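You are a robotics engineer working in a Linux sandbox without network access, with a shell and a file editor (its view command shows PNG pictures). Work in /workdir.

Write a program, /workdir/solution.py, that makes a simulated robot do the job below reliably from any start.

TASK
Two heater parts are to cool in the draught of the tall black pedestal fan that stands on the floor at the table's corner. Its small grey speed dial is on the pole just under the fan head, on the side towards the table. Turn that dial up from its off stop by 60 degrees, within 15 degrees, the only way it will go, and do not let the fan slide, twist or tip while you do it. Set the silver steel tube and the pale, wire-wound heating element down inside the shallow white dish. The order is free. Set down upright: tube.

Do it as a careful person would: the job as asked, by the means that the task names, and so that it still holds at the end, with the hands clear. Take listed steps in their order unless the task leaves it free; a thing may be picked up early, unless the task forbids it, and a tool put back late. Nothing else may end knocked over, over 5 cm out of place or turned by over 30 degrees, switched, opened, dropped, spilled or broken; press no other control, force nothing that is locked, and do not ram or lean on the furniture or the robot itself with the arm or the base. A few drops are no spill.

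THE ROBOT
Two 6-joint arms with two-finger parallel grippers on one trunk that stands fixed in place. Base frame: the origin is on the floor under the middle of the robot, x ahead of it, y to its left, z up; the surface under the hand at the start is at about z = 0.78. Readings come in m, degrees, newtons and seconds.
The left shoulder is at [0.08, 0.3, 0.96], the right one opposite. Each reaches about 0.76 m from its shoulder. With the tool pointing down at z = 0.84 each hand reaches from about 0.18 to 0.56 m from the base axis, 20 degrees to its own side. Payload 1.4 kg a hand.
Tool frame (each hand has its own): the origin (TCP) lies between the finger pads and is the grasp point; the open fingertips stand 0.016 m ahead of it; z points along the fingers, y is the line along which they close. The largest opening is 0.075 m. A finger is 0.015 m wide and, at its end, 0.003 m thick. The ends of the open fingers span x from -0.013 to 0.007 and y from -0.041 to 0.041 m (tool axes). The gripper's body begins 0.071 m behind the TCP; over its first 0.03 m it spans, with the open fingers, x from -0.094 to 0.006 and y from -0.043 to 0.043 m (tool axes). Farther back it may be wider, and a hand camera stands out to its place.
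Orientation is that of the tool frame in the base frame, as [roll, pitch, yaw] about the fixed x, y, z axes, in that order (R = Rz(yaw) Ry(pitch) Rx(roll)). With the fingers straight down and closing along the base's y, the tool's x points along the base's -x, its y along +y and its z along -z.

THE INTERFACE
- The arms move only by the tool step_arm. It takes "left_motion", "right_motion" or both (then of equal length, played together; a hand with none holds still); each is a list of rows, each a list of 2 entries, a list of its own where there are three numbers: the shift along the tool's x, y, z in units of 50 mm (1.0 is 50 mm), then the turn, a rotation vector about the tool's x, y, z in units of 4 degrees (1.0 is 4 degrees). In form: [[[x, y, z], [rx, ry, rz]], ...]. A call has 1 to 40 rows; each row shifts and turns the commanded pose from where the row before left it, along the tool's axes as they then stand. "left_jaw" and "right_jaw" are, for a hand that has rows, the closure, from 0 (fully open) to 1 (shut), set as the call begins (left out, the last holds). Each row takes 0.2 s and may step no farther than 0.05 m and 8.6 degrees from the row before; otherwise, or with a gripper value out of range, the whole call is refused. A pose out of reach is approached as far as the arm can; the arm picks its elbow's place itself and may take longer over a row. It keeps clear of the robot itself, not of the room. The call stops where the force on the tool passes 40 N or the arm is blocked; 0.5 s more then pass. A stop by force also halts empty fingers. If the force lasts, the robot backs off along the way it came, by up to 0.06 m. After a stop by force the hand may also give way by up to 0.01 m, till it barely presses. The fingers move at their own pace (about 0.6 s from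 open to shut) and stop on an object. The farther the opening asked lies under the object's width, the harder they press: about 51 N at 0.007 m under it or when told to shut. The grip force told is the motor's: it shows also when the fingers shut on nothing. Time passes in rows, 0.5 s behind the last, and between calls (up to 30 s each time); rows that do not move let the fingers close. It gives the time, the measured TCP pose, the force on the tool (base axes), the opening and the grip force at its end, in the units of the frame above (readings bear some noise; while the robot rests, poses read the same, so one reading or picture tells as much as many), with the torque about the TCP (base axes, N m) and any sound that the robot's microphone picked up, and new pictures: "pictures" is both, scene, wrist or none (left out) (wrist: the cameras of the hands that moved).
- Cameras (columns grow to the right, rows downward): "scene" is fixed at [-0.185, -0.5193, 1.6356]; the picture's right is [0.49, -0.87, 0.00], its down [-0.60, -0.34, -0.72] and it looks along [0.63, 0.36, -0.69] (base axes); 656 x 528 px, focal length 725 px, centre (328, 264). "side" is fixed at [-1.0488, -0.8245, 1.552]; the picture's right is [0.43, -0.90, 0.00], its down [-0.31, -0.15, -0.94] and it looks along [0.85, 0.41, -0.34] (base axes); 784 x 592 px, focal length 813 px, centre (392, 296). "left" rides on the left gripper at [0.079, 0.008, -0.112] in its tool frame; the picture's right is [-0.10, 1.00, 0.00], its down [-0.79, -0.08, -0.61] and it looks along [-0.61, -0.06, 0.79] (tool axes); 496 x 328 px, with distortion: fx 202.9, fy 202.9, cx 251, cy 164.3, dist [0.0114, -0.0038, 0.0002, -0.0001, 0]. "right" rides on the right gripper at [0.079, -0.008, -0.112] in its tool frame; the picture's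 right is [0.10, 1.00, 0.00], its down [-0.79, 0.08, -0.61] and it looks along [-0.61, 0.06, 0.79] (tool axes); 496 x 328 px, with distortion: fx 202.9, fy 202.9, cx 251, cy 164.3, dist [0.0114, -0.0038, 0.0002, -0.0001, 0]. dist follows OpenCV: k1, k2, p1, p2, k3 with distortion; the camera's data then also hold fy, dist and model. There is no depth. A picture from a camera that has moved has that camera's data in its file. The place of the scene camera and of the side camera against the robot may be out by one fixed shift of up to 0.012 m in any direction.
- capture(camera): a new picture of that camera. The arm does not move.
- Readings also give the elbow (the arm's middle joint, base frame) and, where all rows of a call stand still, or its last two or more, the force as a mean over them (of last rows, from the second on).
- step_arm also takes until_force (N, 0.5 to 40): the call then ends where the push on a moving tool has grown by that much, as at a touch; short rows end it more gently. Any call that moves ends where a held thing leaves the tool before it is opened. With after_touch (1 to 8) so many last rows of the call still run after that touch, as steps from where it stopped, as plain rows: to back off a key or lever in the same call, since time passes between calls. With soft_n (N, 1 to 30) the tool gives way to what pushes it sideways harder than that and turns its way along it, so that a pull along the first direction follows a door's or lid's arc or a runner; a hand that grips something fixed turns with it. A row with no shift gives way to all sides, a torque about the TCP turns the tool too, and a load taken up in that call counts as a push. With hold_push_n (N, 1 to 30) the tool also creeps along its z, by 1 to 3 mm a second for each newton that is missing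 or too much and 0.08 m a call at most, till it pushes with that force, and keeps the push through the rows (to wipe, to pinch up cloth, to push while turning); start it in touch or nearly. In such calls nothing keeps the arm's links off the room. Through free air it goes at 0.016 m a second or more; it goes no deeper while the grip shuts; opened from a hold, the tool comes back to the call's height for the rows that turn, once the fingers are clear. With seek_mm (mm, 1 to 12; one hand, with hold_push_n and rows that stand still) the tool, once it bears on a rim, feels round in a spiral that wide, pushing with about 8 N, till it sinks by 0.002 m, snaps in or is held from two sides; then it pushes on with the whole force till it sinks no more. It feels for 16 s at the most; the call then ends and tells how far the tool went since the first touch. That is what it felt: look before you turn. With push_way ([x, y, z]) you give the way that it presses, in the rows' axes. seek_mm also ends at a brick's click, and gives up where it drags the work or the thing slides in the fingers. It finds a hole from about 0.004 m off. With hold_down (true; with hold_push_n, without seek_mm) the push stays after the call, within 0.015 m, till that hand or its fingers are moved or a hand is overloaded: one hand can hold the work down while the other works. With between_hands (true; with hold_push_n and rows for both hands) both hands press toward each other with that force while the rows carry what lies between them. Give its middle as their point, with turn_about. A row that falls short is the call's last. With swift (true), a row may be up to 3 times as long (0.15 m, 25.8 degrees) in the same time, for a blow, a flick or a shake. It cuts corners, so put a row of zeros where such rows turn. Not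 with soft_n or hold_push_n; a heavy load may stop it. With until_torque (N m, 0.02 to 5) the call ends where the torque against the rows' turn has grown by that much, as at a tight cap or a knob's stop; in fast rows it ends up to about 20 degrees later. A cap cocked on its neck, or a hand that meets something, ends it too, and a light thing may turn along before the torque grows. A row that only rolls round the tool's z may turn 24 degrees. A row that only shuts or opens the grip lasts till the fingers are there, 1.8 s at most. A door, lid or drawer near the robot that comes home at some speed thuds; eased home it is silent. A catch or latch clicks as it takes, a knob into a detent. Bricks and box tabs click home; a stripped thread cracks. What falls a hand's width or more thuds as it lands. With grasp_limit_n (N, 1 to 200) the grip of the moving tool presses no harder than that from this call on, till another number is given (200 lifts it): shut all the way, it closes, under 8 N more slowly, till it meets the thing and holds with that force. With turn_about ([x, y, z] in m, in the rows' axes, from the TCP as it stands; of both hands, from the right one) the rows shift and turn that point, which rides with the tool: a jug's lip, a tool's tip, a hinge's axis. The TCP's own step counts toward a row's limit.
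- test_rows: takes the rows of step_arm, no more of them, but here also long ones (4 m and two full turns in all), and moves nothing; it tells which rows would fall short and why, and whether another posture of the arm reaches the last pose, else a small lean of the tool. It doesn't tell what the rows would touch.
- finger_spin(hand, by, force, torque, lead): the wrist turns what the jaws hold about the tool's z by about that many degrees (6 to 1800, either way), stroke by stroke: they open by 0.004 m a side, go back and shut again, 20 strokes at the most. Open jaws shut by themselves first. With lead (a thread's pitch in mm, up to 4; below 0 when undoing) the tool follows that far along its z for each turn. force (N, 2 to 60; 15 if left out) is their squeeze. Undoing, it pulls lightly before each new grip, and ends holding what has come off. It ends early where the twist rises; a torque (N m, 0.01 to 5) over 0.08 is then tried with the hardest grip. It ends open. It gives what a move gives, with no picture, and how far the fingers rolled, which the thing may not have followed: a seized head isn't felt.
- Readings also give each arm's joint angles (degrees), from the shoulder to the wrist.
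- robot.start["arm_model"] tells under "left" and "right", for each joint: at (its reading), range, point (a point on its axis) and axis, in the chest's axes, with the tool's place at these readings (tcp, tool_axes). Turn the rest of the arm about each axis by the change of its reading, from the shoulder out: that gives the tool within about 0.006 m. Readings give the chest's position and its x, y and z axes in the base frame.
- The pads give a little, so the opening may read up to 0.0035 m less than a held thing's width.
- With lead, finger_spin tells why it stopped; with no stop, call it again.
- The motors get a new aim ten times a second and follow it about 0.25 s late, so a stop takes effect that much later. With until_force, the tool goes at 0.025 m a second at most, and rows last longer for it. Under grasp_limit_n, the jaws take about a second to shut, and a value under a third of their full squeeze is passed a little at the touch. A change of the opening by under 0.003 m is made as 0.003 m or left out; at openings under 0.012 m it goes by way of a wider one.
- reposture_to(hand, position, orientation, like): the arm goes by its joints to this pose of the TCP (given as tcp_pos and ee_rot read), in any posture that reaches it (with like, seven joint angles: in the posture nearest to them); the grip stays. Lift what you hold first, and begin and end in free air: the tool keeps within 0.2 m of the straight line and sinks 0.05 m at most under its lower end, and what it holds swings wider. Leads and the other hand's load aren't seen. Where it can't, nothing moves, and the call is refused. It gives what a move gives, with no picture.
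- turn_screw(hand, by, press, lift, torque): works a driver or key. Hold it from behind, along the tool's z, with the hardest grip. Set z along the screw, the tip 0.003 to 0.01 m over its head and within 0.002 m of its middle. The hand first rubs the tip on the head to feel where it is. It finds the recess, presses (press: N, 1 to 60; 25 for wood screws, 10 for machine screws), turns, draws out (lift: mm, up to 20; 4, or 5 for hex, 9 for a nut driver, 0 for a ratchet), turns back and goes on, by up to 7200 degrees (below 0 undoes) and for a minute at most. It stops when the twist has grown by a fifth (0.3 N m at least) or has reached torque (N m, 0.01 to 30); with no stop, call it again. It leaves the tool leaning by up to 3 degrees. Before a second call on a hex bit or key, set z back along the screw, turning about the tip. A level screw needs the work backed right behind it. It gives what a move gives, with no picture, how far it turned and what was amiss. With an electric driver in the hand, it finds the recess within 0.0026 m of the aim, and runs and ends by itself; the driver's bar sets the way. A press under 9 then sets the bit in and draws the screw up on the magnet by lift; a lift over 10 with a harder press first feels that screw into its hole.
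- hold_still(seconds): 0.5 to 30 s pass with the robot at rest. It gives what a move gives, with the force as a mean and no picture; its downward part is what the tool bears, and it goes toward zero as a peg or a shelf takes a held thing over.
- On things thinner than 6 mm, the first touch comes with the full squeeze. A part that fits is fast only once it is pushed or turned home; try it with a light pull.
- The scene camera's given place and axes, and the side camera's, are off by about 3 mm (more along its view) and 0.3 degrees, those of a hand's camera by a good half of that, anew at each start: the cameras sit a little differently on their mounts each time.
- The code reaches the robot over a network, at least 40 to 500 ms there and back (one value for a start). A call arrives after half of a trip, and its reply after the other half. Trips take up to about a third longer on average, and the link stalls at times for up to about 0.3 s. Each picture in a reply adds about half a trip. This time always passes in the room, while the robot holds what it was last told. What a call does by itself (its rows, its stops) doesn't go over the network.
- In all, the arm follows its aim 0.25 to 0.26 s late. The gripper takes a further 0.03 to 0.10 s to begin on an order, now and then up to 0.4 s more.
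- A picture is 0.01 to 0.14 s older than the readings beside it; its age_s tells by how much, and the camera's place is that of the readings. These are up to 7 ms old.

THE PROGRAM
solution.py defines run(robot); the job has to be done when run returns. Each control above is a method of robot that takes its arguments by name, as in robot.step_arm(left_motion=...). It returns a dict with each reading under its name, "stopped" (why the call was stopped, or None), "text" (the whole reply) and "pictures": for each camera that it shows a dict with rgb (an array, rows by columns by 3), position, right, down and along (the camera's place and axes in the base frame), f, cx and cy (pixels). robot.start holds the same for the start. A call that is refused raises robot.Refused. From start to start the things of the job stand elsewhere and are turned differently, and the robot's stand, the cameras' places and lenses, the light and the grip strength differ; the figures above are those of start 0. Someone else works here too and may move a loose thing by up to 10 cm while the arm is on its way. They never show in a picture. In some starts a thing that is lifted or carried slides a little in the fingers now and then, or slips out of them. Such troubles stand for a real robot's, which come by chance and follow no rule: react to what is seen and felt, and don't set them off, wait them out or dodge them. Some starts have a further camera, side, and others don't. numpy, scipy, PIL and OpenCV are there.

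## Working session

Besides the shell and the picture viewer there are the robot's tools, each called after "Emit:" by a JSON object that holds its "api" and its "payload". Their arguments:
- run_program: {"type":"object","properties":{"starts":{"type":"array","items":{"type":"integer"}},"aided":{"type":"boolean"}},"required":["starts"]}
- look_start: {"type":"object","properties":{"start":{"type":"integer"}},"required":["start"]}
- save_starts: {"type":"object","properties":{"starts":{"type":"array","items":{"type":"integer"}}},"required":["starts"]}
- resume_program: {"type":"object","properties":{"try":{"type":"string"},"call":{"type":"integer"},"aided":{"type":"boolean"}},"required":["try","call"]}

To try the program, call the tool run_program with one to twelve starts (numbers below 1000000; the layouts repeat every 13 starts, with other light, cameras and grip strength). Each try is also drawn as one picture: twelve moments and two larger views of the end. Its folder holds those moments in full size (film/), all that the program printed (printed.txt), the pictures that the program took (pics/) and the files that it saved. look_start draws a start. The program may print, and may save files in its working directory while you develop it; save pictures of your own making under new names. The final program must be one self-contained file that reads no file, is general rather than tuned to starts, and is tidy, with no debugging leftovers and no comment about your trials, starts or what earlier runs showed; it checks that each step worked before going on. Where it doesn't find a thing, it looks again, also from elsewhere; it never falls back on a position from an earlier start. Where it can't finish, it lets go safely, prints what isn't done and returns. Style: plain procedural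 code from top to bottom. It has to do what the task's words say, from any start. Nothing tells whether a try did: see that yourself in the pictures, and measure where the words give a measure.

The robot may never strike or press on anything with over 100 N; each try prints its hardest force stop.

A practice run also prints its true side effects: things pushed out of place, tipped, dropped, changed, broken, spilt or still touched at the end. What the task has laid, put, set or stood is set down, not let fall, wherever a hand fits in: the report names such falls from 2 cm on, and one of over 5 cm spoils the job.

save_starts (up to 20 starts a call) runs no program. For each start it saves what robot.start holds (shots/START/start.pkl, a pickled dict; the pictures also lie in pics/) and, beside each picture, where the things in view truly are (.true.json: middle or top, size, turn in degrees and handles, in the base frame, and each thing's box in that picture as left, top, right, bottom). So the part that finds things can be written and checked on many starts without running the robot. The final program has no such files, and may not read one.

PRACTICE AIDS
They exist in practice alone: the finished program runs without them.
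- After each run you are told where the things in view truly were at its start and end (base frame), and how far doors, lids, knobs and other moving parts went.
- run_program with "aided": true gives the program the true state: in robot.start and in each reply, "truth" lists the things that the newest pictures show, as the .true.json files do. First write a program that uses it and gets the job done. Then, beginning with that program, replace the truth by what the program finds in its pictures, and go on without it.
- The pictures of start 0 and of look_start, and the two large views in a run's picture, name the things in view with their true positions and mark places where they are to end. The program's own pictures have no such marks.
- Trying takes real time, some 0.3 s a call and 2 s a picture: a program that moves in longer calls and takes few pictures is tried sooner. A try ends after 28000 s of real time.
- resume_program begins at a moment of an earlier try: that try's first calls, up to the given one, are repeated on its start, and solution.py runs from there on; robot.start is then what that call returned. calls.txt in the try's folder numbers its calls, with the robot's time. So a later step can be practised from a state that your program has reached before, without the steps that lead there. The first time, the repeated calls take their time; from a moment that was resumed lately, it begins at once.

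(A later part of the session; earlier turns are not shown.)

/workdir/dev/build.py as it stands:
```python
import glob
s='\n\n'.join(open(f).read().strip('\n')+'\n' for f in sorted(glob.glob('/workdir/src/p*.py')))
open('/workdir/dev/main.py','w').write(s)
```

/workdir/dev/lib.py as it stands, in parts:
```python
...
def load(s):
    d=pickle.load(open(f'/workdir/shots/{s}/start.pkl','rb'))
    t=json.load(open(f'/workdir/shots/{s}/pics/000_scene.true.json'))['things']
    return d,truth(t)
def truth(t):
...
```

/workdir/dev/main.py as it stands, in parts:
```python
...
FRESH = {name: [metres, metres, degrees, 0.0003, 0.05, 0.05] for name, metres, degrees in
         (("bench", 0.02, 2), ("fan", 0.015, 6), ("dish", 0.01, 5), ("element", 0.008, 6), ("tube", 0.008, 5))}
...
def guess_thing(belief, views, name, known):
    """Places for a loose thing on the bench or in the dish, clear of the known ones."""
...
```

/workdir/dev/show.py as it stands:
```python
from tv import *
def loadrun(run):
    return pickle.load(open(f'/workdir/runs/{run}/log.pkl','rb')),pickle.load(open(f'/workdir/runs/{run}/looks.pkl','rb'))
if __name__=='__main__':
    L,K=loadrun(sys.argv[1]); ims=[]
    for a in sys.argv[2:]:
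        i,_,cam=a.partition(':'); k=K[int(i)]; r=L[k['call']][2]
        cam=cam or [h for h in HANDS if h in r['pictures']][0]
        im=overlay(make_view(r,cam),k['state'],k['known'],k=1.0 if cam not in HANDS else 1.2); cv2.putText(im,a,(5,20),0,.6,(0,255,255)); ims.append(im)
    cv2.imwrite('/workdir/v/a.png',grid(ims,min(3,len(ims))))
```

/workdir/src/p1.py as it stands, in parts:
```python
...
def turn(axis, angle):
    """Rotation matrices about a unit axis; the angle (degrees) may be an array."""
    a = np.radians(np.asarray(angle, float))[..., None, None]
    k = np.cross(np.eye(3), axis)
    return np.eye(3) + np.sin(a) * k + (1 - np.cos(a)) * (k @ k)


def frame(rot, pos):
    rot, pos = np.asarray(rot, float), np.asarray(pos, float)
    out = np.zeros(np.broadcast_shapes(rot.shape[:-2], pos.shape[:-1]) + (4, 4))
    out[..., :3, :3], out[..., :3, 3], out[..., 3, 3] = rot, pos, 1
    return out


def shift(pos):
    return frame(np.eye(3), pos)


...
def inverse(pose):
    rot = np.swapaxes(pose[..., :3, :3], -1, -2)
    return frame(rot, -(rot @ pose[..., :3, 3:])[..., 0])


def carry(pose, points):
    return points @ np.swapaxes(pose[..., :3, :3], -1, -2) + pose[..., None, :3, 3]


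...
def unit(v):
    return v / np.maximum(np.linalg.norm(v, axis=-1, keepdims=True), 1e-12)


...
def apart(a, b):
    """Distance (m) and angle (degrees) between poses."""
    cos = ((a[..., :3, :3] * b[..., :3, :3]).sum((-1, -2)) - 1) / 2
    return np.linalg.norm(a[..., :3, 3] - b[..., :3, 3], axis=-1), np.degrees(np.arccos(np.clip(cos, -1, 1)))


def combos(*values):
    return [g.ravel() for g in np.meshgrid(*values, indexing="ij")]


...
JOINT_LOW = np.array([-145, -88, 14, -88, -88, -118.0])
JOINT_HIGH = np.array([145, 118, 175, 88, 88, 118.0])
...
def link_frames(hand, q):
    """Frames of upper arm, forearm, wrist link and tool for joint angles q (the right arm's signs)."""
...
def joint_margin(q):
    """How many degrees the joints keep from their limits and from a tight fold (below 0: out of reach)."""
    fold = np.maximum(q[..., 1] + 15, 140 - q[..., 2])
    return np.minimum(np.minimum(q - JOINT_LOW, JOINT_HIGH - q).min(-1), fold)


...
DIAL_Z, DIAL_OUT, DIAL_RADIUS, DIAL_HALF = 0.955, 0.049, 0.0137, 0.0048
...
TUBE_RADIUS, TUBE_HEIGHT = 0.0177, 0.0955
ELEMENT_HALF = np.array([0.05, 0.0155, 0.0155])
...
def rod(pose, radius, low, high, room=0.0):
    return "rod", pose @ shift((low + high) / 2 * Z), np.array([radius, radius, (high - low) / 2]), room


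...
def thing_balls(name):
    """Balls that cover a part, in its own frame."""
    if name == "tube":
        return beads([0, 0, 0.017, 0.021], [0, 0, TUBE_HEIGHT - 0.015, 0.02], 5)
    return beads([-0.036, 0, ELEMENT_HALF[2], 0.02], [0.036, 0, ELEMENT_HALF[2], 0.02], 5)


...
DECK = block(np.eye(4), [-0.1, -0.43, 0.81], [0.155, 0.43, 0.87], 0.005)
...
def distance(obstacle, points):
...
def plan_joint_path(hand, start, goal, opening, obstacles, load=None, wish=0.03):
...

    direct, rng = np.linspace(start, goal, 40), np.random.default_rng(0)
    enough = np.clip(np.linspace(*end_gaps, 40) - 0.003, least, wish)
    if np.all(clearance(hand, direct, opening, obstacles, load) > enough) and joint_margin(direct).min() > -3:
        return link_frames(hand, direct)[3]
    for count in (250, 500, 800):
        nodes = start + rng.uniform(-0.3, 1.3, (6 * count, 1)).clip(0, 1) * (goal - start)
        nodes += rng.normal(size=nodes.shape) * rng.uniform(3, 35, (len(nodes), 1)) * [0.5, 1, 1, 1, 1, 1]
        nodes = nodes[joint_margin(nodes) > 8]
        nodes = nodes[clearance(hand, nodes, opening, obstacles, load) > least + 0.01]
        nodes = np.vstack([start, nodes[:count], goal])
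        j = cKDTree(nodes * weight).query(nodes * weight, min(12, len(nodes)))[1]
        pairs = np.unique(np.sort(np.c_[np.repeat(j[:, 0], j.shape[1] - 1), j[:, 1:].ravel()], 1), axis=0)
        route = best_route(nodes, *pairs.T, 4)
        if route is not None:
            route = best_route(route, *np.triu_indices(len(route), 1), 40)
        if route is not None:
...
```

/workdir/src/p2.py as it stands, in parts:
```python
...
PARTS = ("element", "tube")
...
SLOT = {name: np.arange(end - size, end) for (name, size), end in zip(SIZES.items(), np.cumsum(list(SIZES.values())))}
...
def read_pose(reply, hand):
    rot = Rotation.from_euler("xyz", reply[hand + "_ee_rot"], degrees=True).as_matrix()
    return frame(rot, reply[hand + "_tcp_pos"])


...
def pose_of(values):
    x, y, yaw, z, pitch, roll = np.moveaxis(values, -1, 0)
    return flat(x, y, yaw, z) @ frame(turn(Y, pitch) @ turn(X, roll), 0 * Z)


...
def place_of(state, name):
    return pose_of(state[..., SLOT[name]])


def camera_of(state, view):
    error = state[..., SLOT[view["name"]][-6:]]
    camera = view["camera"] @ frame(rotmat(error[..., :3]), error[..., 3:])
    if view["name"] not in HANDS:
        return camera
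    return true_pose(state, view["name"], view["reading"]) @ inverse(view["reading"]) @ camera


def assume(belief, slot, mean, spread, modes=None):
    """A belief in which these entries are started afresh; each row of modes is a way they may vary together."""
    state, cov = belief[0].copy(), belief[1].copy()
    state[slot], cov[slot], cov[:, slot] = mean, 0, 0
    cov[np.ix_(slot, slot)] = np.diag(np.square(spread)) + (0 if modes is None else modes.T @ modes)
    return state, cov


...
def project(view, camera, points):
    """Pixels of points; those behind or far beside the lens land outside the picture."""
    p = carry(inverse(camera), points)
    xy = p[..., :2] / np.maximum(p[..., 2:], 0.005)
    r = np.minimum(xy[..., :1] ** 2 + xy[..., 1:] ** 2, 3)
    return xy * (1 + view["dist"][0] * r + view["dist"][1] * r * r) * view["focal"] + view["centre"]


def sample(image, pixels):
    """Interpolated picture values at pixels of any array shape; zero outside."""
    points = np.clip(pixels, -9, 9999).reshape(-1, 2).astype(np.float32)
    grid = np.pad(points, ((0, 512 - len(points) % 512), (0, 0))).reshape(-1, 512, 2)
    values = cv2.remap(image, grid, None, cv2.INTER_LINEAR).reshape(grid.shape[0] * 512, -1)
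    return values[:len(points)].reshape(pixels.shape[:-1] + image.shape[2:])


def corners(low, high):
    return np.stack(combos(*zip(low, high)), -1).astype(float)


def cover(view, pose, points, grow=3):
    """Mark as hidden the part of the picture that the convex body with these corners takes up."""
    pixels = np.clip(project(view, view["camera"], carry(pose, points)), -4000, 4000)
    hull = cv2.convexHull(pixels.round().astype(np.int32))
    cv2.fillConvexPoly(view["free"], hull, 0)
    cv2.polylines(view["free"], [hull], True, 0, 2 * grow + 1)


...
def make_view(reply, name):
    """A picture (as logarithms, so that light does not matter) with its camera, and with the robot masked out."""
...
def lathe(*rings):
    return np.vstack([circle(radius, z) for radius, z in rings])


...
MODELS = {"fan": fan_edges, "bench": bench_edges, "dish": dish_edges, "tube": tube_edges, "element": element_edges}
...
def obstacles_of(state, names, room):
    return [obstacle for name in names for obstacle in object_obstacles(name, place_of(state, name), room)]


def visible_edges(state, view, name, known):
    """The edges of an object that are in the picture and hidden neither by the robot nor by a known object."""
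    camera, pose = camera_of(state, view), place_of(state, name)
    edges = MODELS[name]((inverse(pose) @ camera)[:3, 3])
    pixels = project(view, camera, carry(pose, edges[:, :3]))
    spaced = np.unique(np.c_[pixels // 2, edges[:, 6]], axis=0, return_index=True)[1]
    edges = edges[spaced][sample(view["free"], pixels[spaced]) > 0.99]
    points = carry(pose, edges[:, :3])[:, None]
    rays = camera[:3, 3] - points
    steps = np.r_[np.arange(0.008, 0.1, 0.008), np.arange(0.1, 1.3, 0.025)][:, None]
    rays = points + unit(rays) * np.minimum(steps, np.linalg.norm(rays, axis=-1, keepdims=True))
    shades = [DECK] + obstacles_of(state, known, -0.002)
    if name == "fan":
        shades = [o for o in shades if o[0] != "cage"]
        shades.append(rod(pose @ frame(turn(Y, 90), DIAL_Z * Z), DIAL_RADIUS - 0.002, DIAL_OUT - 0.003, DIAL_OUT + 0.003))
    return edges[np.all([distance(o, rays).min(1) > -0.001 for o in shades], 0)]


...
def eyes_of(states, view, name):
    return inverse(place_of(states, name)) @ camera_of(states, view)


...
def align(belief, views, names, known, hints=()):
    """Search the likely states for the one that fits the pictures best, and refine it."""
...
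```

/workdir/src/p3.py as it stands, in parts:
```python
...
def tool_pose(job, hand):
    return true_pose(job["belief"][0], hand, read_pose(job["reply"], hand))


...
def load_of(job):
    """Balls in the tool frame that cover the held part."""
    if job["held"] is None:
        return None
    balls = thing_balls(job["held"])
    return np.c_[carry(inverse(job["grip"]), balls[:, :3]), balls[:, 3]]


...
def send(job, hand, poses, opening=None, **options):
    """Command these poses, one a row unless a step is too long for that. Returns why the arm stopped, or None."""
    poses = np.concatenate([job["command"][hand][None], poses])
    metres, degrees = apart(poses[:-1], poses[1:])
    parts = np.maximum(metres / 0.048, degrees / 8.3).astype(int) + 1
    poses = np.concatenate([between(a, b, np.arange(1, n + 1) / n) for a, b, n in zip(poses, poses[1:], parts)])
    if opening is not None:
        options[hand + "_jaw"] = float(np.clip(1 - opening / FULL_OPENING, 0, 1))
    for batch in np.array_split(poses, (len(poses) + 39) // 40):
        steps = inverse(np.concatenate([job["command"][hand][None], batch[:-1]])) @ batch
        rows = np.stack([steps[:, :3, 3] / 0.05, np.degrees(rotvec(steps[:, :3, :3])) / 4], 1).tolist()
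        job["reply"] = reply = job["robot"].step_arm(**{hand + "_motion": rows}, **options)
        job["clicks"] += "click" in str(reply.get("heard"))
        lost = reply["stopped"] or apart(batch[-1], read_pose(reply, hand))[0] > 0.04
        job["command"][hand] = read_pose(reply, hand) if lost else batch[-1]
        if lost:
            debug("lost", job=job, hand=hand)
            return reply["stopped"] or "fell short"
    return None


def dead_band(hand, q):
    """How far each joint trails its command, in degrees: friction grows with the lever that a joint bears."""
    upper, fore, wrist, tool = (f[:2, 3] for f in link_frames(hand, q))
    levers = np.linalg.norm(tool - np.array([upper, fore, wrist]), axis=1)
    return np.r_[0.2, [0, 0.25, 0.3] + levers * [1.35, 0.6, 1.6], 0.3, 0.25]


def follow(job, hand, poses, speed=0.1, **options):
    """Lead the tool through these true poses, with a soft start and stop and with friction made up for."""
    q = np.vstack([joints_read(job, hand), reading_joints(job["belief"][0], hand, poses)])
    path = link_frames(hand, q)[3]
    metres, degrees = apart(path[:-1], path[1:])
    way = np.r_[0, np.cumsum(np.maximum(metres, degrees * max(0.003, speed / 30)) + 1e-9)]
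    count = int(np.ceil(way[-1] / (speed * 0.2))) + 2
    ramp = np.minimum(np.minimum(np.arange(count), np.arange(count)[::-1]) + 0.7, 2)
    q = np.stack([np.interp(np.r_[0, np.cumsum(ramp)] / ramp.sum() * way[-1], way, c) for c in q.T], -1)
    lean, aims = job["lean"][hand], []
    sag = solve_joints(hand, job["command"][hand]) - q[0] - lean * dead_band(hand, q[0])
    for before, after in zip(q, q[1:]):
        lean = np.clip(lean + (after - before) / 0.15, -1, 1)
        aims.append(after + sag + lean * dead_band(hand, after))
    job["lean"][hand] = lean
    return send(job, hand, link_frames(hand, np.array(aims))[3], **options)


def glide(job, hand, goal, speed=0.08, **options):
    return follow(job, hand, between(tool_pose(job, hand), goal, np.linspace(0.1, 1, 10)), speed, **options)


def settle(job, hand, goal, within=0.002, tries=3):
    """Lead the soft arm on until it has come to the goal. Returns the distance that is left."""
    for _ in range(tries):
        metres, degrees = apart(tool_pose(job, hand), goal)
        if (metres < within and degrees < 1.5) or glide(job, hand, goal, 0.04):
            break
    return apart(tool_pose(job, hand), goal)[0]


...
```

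```bash
cd /workdir; cp -r src src_011; python - <<'E'
import re
def sub(f,a,b):
    s=open(f).read(); assert s.count(a)==1,(f,a,s.count(a)); open(f,'w').write(s.replace(a,b))
sub('src/p1.py',"nodes = nodes[joint_margin(nodes) > 8]","nodes = nodes[(joint_margin(nodes) > 8) & (nodes[:, 2] > 40)]")
sub('src/p3.py',"""        aims.append(after + sag + lean * dead_band(hand, after))
    job["lean"][hand] = lean
    return send(job, hand, link_frames(hand, np.array(aims))[3], **options)""",
"""        aims.append(after + sag + lean * dead_band(hand, after))
    job["lean"][hand] = lean
    return send(job, hand, link_frames(hand, np.clip(aims, JOINT_LOW + 3, JOINT_HIGH))[3], **options)""")
sub('src/p3.py',"""    \"\"\"Lead the soft arm on until it has come to the goal. Returns the distance that is left.\"\"\"
    for _ in range(tries):
        metres, degrees = apart(tool_pose(job, hand), goal)
        if (metres < within and degrees < 1.5) or glide(job, hand, goal, 0.04):
            break
""","""    \"\"\"Lead the soft arm on until it has come to the goal; ease off if it is held up. Returns the distance that is left.\"\"\"
    for _ in range(tries):
        metres, degrees = apart(tool_pose(job, hand), goal)
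        if (metres < within and degrees < 1.5) or glide(job, hand, goal, 0.04):
            break
        short = (goal - tool_pose(job, hand))[:3, 3]
        if np.linalg.norm(short) > 0.009 + 0.15 * metres:
            send(job, hand, shift(-short) @ job["command"][hand][None])
            break
""")
sub('src/p3.py',"""        lost = reply["stopped"] or apart(batch[-1], read_pose(reply, hand))[0] > 0.04""",
"""        lost = reply["stopped"] or "out of reach" in reply["text"] or apart(batch[-1], read_pose(reply, hand))[0] > 0.05""")
sub('src/p3.py','''    """Balls in the tool frame that cover the held part."""
    if job["held"] is None:
        return None
    balls = thing_balls(job["held"])
''','''    """Balls in the tool frame that cover the held part, also if it should slide down in the fingers."""
    if job["held"] is None:
        return None
    balls = np.vstack([thing_balls(job["held"]) - [0, 0, drop, 0] for drop in (0, 0.025)])
''')
sub('src/p2.py','''def visible_edges(state, view, name, known):
    """The edges of an object that are in the picture and hidden neither by the robot nor by a known object."""
    camera, pose = camera_of(state, view), place_of(state, name)
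    edges = MODELS[name]((inverse(pose) @ camera)[:3, 3])
    pixels = project(view, camera, carry(pose, edges[:, :3]))
    spaced = np.unique(np.c_[pixels // 2, edges[:, 6]], axis=0, return_index=True)[1]
    edges = edges[spaced][sample(view["free"], pixels[spaced]) > 0.99]
    points = carry(pose, edges[:, :3])[:, None]
    rays = camera[:3, 3] - points
    steps = np.r_[np.arange(0.008, 0.1, 0.008), np.arange(0.1, 1.3, 0.025)][:, None]
    rays = points + unit(rays) * np.minimum(steps, np.linalg.norm(rays, axis=-1, keepdims=True))
    shades = [DECK] + obstacles_of(state, known, -0.002)
    if name == "fan":
        shades = [o for o in shades if o[0] != "cage"]
        shades.append(rod(pose @ frame(turn(Y, 90), DIAL_Z * Z), DIAL_RADIUS - 0.002, DIAL_OUT - 0.003, DIAL_OUT + 0.003))
    return edges[np.all([distance(o, rays).min(1) > -0.001 for o in shades], 0)]
''','''def in_sight(view, camera, points, shades):
    """Which points are in the picture and hidden neither by the robot nor by these obstacles."""
    seen = sample(view["free"], project(view, camera, points)) > 0.99
    rays = camera[:3, 3] - points[seen, None]
    steps = np.r_[np.arange(0.008, 0.1, 0.008), np.arange(0.1, 1.3, 0.025)][:, None]
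    rays = points[seen, None] + unit(rays) * np.minimum(steps, np.linalg.norm(rays, axis=-1, keepdims=True))
    seen[seen] = np.all([distance(obstacle, rays).min(1) > -0.001 for obstacle in [DECK] + shades], 0)
    return seen


def visible_edges(state, view, name, known):
    camera, pose = camera_of(state, view), place_of(state, name)
    edges = MODELS[name]((inverse(pose) @ camera)[:3, 3])
    pixels = project(view, camera, carry(pose, edges[:, :3]))
    edges = edges[np.unique(np.c_[pixels // 2, edges[:, 6]], axis=0, return_index=True)[1]]
    shades = obstacles_of(state, known, -0.002)
    if name == "fan":
        shades = [obstacle for obstacle in shades if obstacle[0] != "cage"]
        shades.append(rod(pose @ frame(turn(Y, 90), DIAL_Z * Z), DIAL_RADIUS - 0.002, DIAL_OUT - 0.003, DIAL_OUT + 0.003))
    return edges[in_sight(view, camera, carry(pose, edges[:, :3]), shades)]


def darkness(state, views, name, known):
    """How much darker than the bench around it the tube's bore or the element's coil looks, where it shows best."""
    pose, shades, options = place_of(state, name), obstacles_of(state, known, -0.002), [(0, 0)]
    if name == "tube":
        middle = lathe((0.004, TUBE_HEIGHT), (0.009, TUBE_HEIGHT))
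    else:
        middle = np.stack(combos(np.linspace(-0.033, 0.033, 12), *[[-0.004, 0.004]] * 2), -1) + ELEMENT_HALF[2] * Z
    for view in views:
        camera, shades_of_grey = camera_of(state, view), []
        for points in (carry(pose, middle), carry(pose, lathe((0.06, 0), (0.075, 0)))):
            points = points[in_sight(view, camera, points, shades)]
            shades_of_grey.append(sample(view["image"], project(view, camera, points)).mean(-1))
        dark, pale = shades_of_grey
        if len(dark) > 15 and len(pale) > 5:
            options.append((len(dark) / np.linalg.norm((camera - pose)[:3, 3]), np.percentile(pale, 75) - np.median(dark)))
    return max(options)[1]
''')
E
cd dev; python build.py; cat > f1.py <<'E'
# true and false candidates for the parts in recorded looks
from show import *
main.debug=lambda *a,**k: None
def masked(state,views,known):
    out=[]
    for view in views:
        free=view['free'].copy()
        for name in known:
            if name=='fan': continue
            for p in project(view,eyes_of(state,view,name),visible_edges(state,view,name,known)[:,:3]):
                pass
        out.append(view)
    return out
R=[]
for run in sys.argv[2:]:
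    L,K=loadrun(run)
    for i,k in enumerate(K):
        r=L[k['call']][2]
        if i<2 or k['held'] or 'scene' not in r['pictures']: continue
        T=truth(r['truth']); views=[make_view(r,c) for c in r['pictures']]
        for name in PARTS:
            if name not in T or T[name].get('tilt',0)>20: continue
            others=[o for o in k['known'] if o!=name and o in list(T)+['bench','fan']]
            if 'dish' not in others: continue
            belief=(k['state'],0.15*k['before']['belief'][1]); c=np.array(T[name]['centre'])
            true=np.r_[c[:2],T[name]['yaw'],c[2]-{'tube':.0475,'element':.0155}[name],0,0]
            G=list(guess_thing(belief,views,name,others))
            # hide the true one
            hv=[]
            for v in views:
                v=dict(v,free=v['free'].copy()); v.pop('evidence',None)
                pts=lathe((.021,0),(.021,.097)) if name=='tube' else corners([-.052,-.017,0],[.052,.017,.033])
                cam=v['camera']; v['camera']=camera_of(k['state'],v); cover(v,pose_of(true),pts,4); v['camera']=cam; hv.append(v)
            for kind,vs,gs in (('true',views,[true]),('cand',views,G),('hid',hv,guess_thing(belief,hv,name,others))):
                for g in gs:
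                    (st,_),sc,t=align(assume(belief,SLOT[name],g,FRESH[name]),vs,[name],others+[name])
                    R.append((run,i,name,kind,np.linalg.norm(st[SLOT[name]][:2]-c[:2]),sc,*t[name],darkness(st,vs,name,others),st[SLOT[name]]))
        pickle.dump(R,open(sys.argv[1],'wb'))
E
export OMP_NUM_THREADS=1 OPENBLAS_NUM_THREADS=1; (timeout 560 python f1.py /tmp/f1a.pkl 011_start{20,10,11,12,13,14} 010_start6 & timeout 560 python f1.py /tmp/f1b.pkl 011_start{2,4,5,7,8} 010_start{0,1}; wait) 2>&1 | tail -5
cat > f2.py <<'E'
import pickle,numpy as np,collections
R=pickle.load(open('/tmp/f1a.pkl','rb'))+pickle.load(open('/tmp/f1b.pkl','rb'))
D=collections.defaultdict(list)
for r in R: D[r[:3]].append(r[3:])
f=lambda c:'%3.0f %3.0f/%3.0f=%.2f dk %.2f'%(c[2],c[3],c[4],c[3]/max(c[4],1),c[5])
for name in ('element','tube'):
  for k,v in D.items():
    if k[2]!=name: continue
    bad=[c for c in v if c[1]>0.03]; cand=[c for c in v if c[0]=='cand' and c[1]<0.012]
    b2=[c for c in bad if c[5]>0.3]
    print(k[0][9:],k[1],name[:2],'T',f(v[0]),'Y' if cand else '-','| F',f(max(bad,key=lambda c:c[2])),'| Fd',f(max(b2,key=lambda c:c[2])) if b2 else '')
E
python f2.py
```

```text
20 2 el T  38  61/ 78=0.79 dk 0.73 Y | F  34  75/137=0.55 dk 0.60 | Fd  34  75/137=0.55 dk 0.60
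20 8 el T  38  59/ 69=0.86 dk 1.01 - | F  28  78/166=0.47 dk 0.55 | Fd  28  78/166=0.47 dk 0.55
20 10 el T  28  42/ 48=0.88 dk 0.83 - | F  35  77/136=0.56 dk 0.54 | Fd  35  77/136=0.56 dk 0.54
20 11 el T  50  80/ 99=0.80 dk 0.90 - | F  37  78/136=0.58 dk 0.56 | Fd  37  78/136=0.58 dk 0.56
10 2 el T  83 135/171=0.79 dk 0.67 Y | F  27  64/123=0.52 dk 0.46 | Fd  27  64/123=0.52 dk 0.46
10 4 el T  67 111/145=0.76 dk 0.55 Y | F  10  30/ 61=0.49 dk 0.32 | Fd  10  30/ 61=0.49 dk 0.32
10 10 el T  42  69/ 91=0.76 dk 1.07 Y | F  11  51/123=0.42 dk 0.51 | Fd  11  51/123=0.42 dk 0.51
10 16 el T  36  57/ 70=0.82 dk 1.23 Y | F  16  46/ 98=0.47 dk 0.56 | Fd  16  46/ 98=0.47 dk 0.56
10 17 el T  32  54/ 70=0.77 dk 1.25 - | F  17  58/136=0.43 dk 0.42 | Fd  17  58/136=0.43 dk 0.42
11 2 el T  37  54/ 58=0.94 dk 1.06 Y | F  19  54/108=0.50 dk 0.36 | Fd  19  54/108=0.50 dk 0.36
11 8 el T  67 104/121=0.86 dk 1.23 - | F   9  41/103=0.40 dk 0.13 | Fd 
11 14 el T  39  59/ 67=0.88 dk 1.07 Y | F  17  53/115=0.46 dk 0.62 | Fd  17  53/115=0.46 dk 0.62
11 15 el T  56  87/102=0.85 dk 1.07 - | F  12  32/ 66=0.49 dk 0.32 | Fd  12  32/ 66=0.49 dk 0.32
12 2 el T  54  85/100=0.85 dk 0.97 Y | F  33  77/144=0.53 dk 0.47 | Fd  33  77/144=0.53 dk 0.47
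12 3 el T  42  64/ 73=0.88 dk 1.14 Y | F  29  66/121=0.54 dk 0.58 | Fd  29  66/121=0.54 dk 0.58
12 9 el T  42  65/ 74=0.88 dk 1.08 Y | F  24  56/101=0.56 dk 1.23 | Fd  24  56/101=0.56 dk 1.23
12 15 el T  45  66/ 70=0.94 dk 1.26 Y | F  16  51/112=0.45 dk 0.39 | Fd  16  51/112=0.45 dk 0.39
12 16 el T  44  65/ 69=0.94 dk 1.12 Y | F  11  48/121=0.40 dk 1.15 | Fd  11  48/121=0.40 dk 1.15
13 2 el T  59  94/113=0.83 dk 0.97 Y | F  21  69/155=0.44 dk 0.31 | Fd  21  69/155=0.44 dk 0.31
13 4 el T  60  96/120=0.80 dk 1.22 Y | F  20  68/157=0.43 dk 0.39 | Fd  20  68/157=0.43 dk 0.39
13 5 el T  46  75/ 98=0.77 dk 1.20 Y | F  23  64/136=0.47 dk 0.53 | Fd  23  64/136=0.47 dk 0.53
13 11 el T  38  80/133=0.60 dk 1.05 - | F  10  30/ 65=0.46 dk 0.47 | Fd  10  30/ 65=0.46 dk 0.47
13 17 el T  43  74/ 99=0.74 dk 0.99 Y | F  10  31/ 67=0.46 dk 0.46 | Fd  10  31/ 67=0.46 dk 0.46
13 18 el T  69 115/151=0.76 dk 1.01 Y | F  21  60/112=0.53 dk 0.49 | Fd  21  60/112=0.53 dk 0.49
14 2 el T  34  55/ 69=0.79 dk 0.89 Y | F  11  35/ 77=0.45 dk 0.49 | Fd  11  35/ 77=0.45 dk 0.49
14 4 el T  32  53/ 68=0.78 dk 0.88 Y | F  18  61/114=0.53 dk 0.54 | Fd  18  61/114=0.53 dk 0.54
14 10 el T  40  60/ 69=0.88 dk 1.10 Y | F  15  45/ 92=0.49 dk 0.08 | Fd   7  35/ 90=0.39 dk 0.56
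14 16 el T  40  60/ 69=0.88 dk 1.06 Y | F  16  43/ 82=0.52 dk 0.68 | Fd  16  43/ 82=0.52 dk 0.68
14 17 el T  52  86/114=0.76 dk 0.74 Y | F  15  42/ 87=0.48 dk 0.15 | Fd 
6 2 el T  35  57/ 72=0.80 dk 0.58 - | F  27  66/123=0.54 dk 0.54 | Fd  27  66/123=0.54 dk 0.54
6 4 el T  39  65/ 86=0.75 dk 0.73 Y | F  15  55/134=0.41 dk 0.44 | Fd  15  55/134=0.41 dk 0.44
6 5 el T  36  57/ 68=0.83 dk 0.72 - | F  18  58/133=0.44 dk 0.32 | Fd  18  58/133=0.44 dk 0.32
6 11 el T  75 116/133=0.87 dk 1.41 Y | F  20  56/111=0.51 dk 0.46 | Fd  20  56/111=0.51 dk 0.46
6 17 el T  63  97/112=0.87 dk 1.00 Y | F  24  60/109=0.55 dk 0.59 | Fd  24  60/109=0.55 dk 0.59
6 18 el T  75 115/131=0.88 dk 1.29 Y | F  21  52/100=0.52 dk 0.60 | Fd  21  52/100=0.52 dk 0.60
2 2 el T  61  96/115=0.83 dk 0.94 Y | F  30  64/116=0.56 dk 0.38 | Fd  30  64/116=0.56 dk 0.38
2 8 el T  71 111/133=0.84 dk 1.14 Y | F  22  49/ 85=0.57 dk 0.40 | Fd  22  49/ 85=0.57 dk 0.40
2 14 el T  25  40/ 50=0.79 dk 0.89 - | F  31  69/122=0.56 dk 0.44 | Fd  31  69/122=0.56 dk 0.44
2 15 el T  62  98/120=0.82 dk 0.96 Y | F  38  76/122=0.62 dk 0.45 | Fd  38  76/122=0.62 dk 0.45
4 2 el T   7  11/ 11=0.96 dk 0.00 - | F  15  56/127=0.44 dk 0.43 | Fd  15  56/127=0.44 dk 0.43
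4 8 el T  19  30/ 36=0.84 dk 0.00 - | F  32  72/128=0.56 dk 0.33 | Fd  32  72/128=0.56 dk 0.33
4 14 el T   7  11/ 14=0.77 dk 0.00 - | F  19  56/120=0.47 dk 0.29 | Fd  17  55/119=0.46 dk 0.30
4 15 el T  36  58/ 69=0.83 dk 0.52 - | F  32  61/ 93=0.65 dk 0.52 | Fd  32  61/ 93=0.65 dk 0.52
5 2 el T  55  88/108=0.82 dk 1.15 Y | F  20  56/115=0.49 dk 0.27 | Fd  19  62/137=0.45 dk 0.52
5 3 el T   2   5/  8=0.63 dk 0.00 - | F  16  52/116=0.45 dk 0.53 | Fd  16  52/116=0.45 dk 0.53
5 5 el T  41  69/ 94=0.74 dk 1.10 Y | F  18  54/116=0.47 dk 0.56 | Fd  18  54/116=0.47 dk 0.56
5 11 el T  26  42/ 49=0.85 dk 1.15 - | F  19  67/152=0.44 dk 0.56 | Fd  19  67/152=0.44 dk 0.56
5 17 el T  70 110/132=0.84 dk 1.11 Y | F  24  54/ 93=0.58 dk 0.57 | Fd  24  54/ 93=0.58 dk 0.57
5 18 el T  64 104/130=0.80 dk 0.96 Y | F  23  57/101=0.57 dk 0.62 | Fd  23  57/101=0.57 dk 0.62
7 2 el T  26  50/ 70=0.71 dk 0.56 - | F  30  71/138=0.52 dk 0.54 | Fd  30  71/138=0.52 dk 0.54
7 8 el T  74 114/131=0.87 dk 1.14 Y | F  28  79/164=0.48 dk 0.61 | Fd  28  79/164=0.48 dk 0.61
7 14 el T  37  58/ 69=0.84 dk 0.86 - | F  39  71/105=0.68 dk 0.57 | Fd  39  71/105=0.68 dk 0.57
7 15 el T  81 122/136=0.90 dk 0.79 Y | F  33  76/145=0.53 dk 0.75 | Fd  33  76/145=0.53 dk 0.75
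8 2 el T  34  54/ 65=0.83 dk 0.85 - | F  22  68/133=0.51 dk 0.62 | Fd  22  68/133=0.51 dk 0.62
8 8 el T  50  77/ 88=0.87 dk 1.24 Y | F  16  44/ 82=0.53 dk -0.01 | Fd  14  34/ 62=0.54 dk 0.33
8 14 el T  61  95/113=0.84 dk 1.01 Y | F  26  55/ 85=0.64 dk 0.51 | Fd  26  55/ 85=0.64 dk 0.51
8 15 el T  49  76/ 90=0.85 dk 1.03 - | F  22  66/131=0.50 dk 0.55 | Fd  22  66/131=0.50 dk 0.55
0 2 el T  55  85/ 99=0.86 dk 0.95 Y | F  26  76/164=0.46 dk 0.37 | Fd  26  76/164=0.46 dk 0.37
0 8 el T  53  83/ 97=0.85 dk 1.25 Y | F  16  37/ 60=0.62 dk 0.52 | Fd  16  37/ 60=0.62 dk 0.52
0 16 el T  64 100/119=0.84 dk 0.97 Y | F  10  44/ 94=0.47 dk 0.52 | Fd  10  44/ 94=0.47 dk 0.52
0 17 el T  76 118/137=0.86 dk 0.93 Y | F  25  70/145=0.48 dk 0.42 | Fd  25  70/145=0.48 dk 0.42
1 2 el T  31  51/ 66=0.77 dk 0.51 Y | F  14  51/120=0.43 dk 0.58 | Fd  14  51/120=0.43 dk 0.58
1 8 el T  32  52/ 68=0.77 dk 0.61 Y | F  11  48/117=0.41 dk 0.53 | Fd  11  48/117=0.41 dk 0.53
1 14 el T  52  89/122=0.73 dk 1.18 Y | F  36  72/120=0.60 dk 0.58 | Fd  36  72/120=0.60 dk 0.58
1 20 el T  60  94/112=0.84 dk 0.97 Y | F  28  56/ 80=0.70 dk 0.33 | Fd  28  56/ 80=0.70 dk 0.33
1 21 el T  54  85/104=0.82 dk 0.78 Y | F  17  48/ 99=0.48 dk 0.50 | Fd  17  48/ 99=0.48 dk 0.50
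20 2 tu T   0   0/  0=0.00 dk 0.00 - | F   5  15/ 30=0.48 dk 0.00 | Fd   3  33/101=0.33 dk 0.63
20 8 tu T  34  72/126=0.57 dk 1.75 Y | F   1  27/ 87=0.31 dk 0.00 | Fd 
20 10 tu T  37  76/127=0.60 dk 1.86 Y | F   4  33/ 92=0.36 dk 0.44 | Fd   4  33/ 92=0.36 dk 0.44Traceback (most recent call last):
  File "/workdir/dev/f2.py", line 11, in <module>
    print(k[0][9:],k[1],name[:2],'T',f(v[0]),'Y' if cand else '-','| F',f(max(bad,key=lambda c:c[2])),'| Fd',f(max(b2,key=lambda c:c[2])) if b2 else '')
                                                                          ~~~^^^^^^^^^^^^^^^^^^^^^^^
ValueError: max() iterable argument is empty
```

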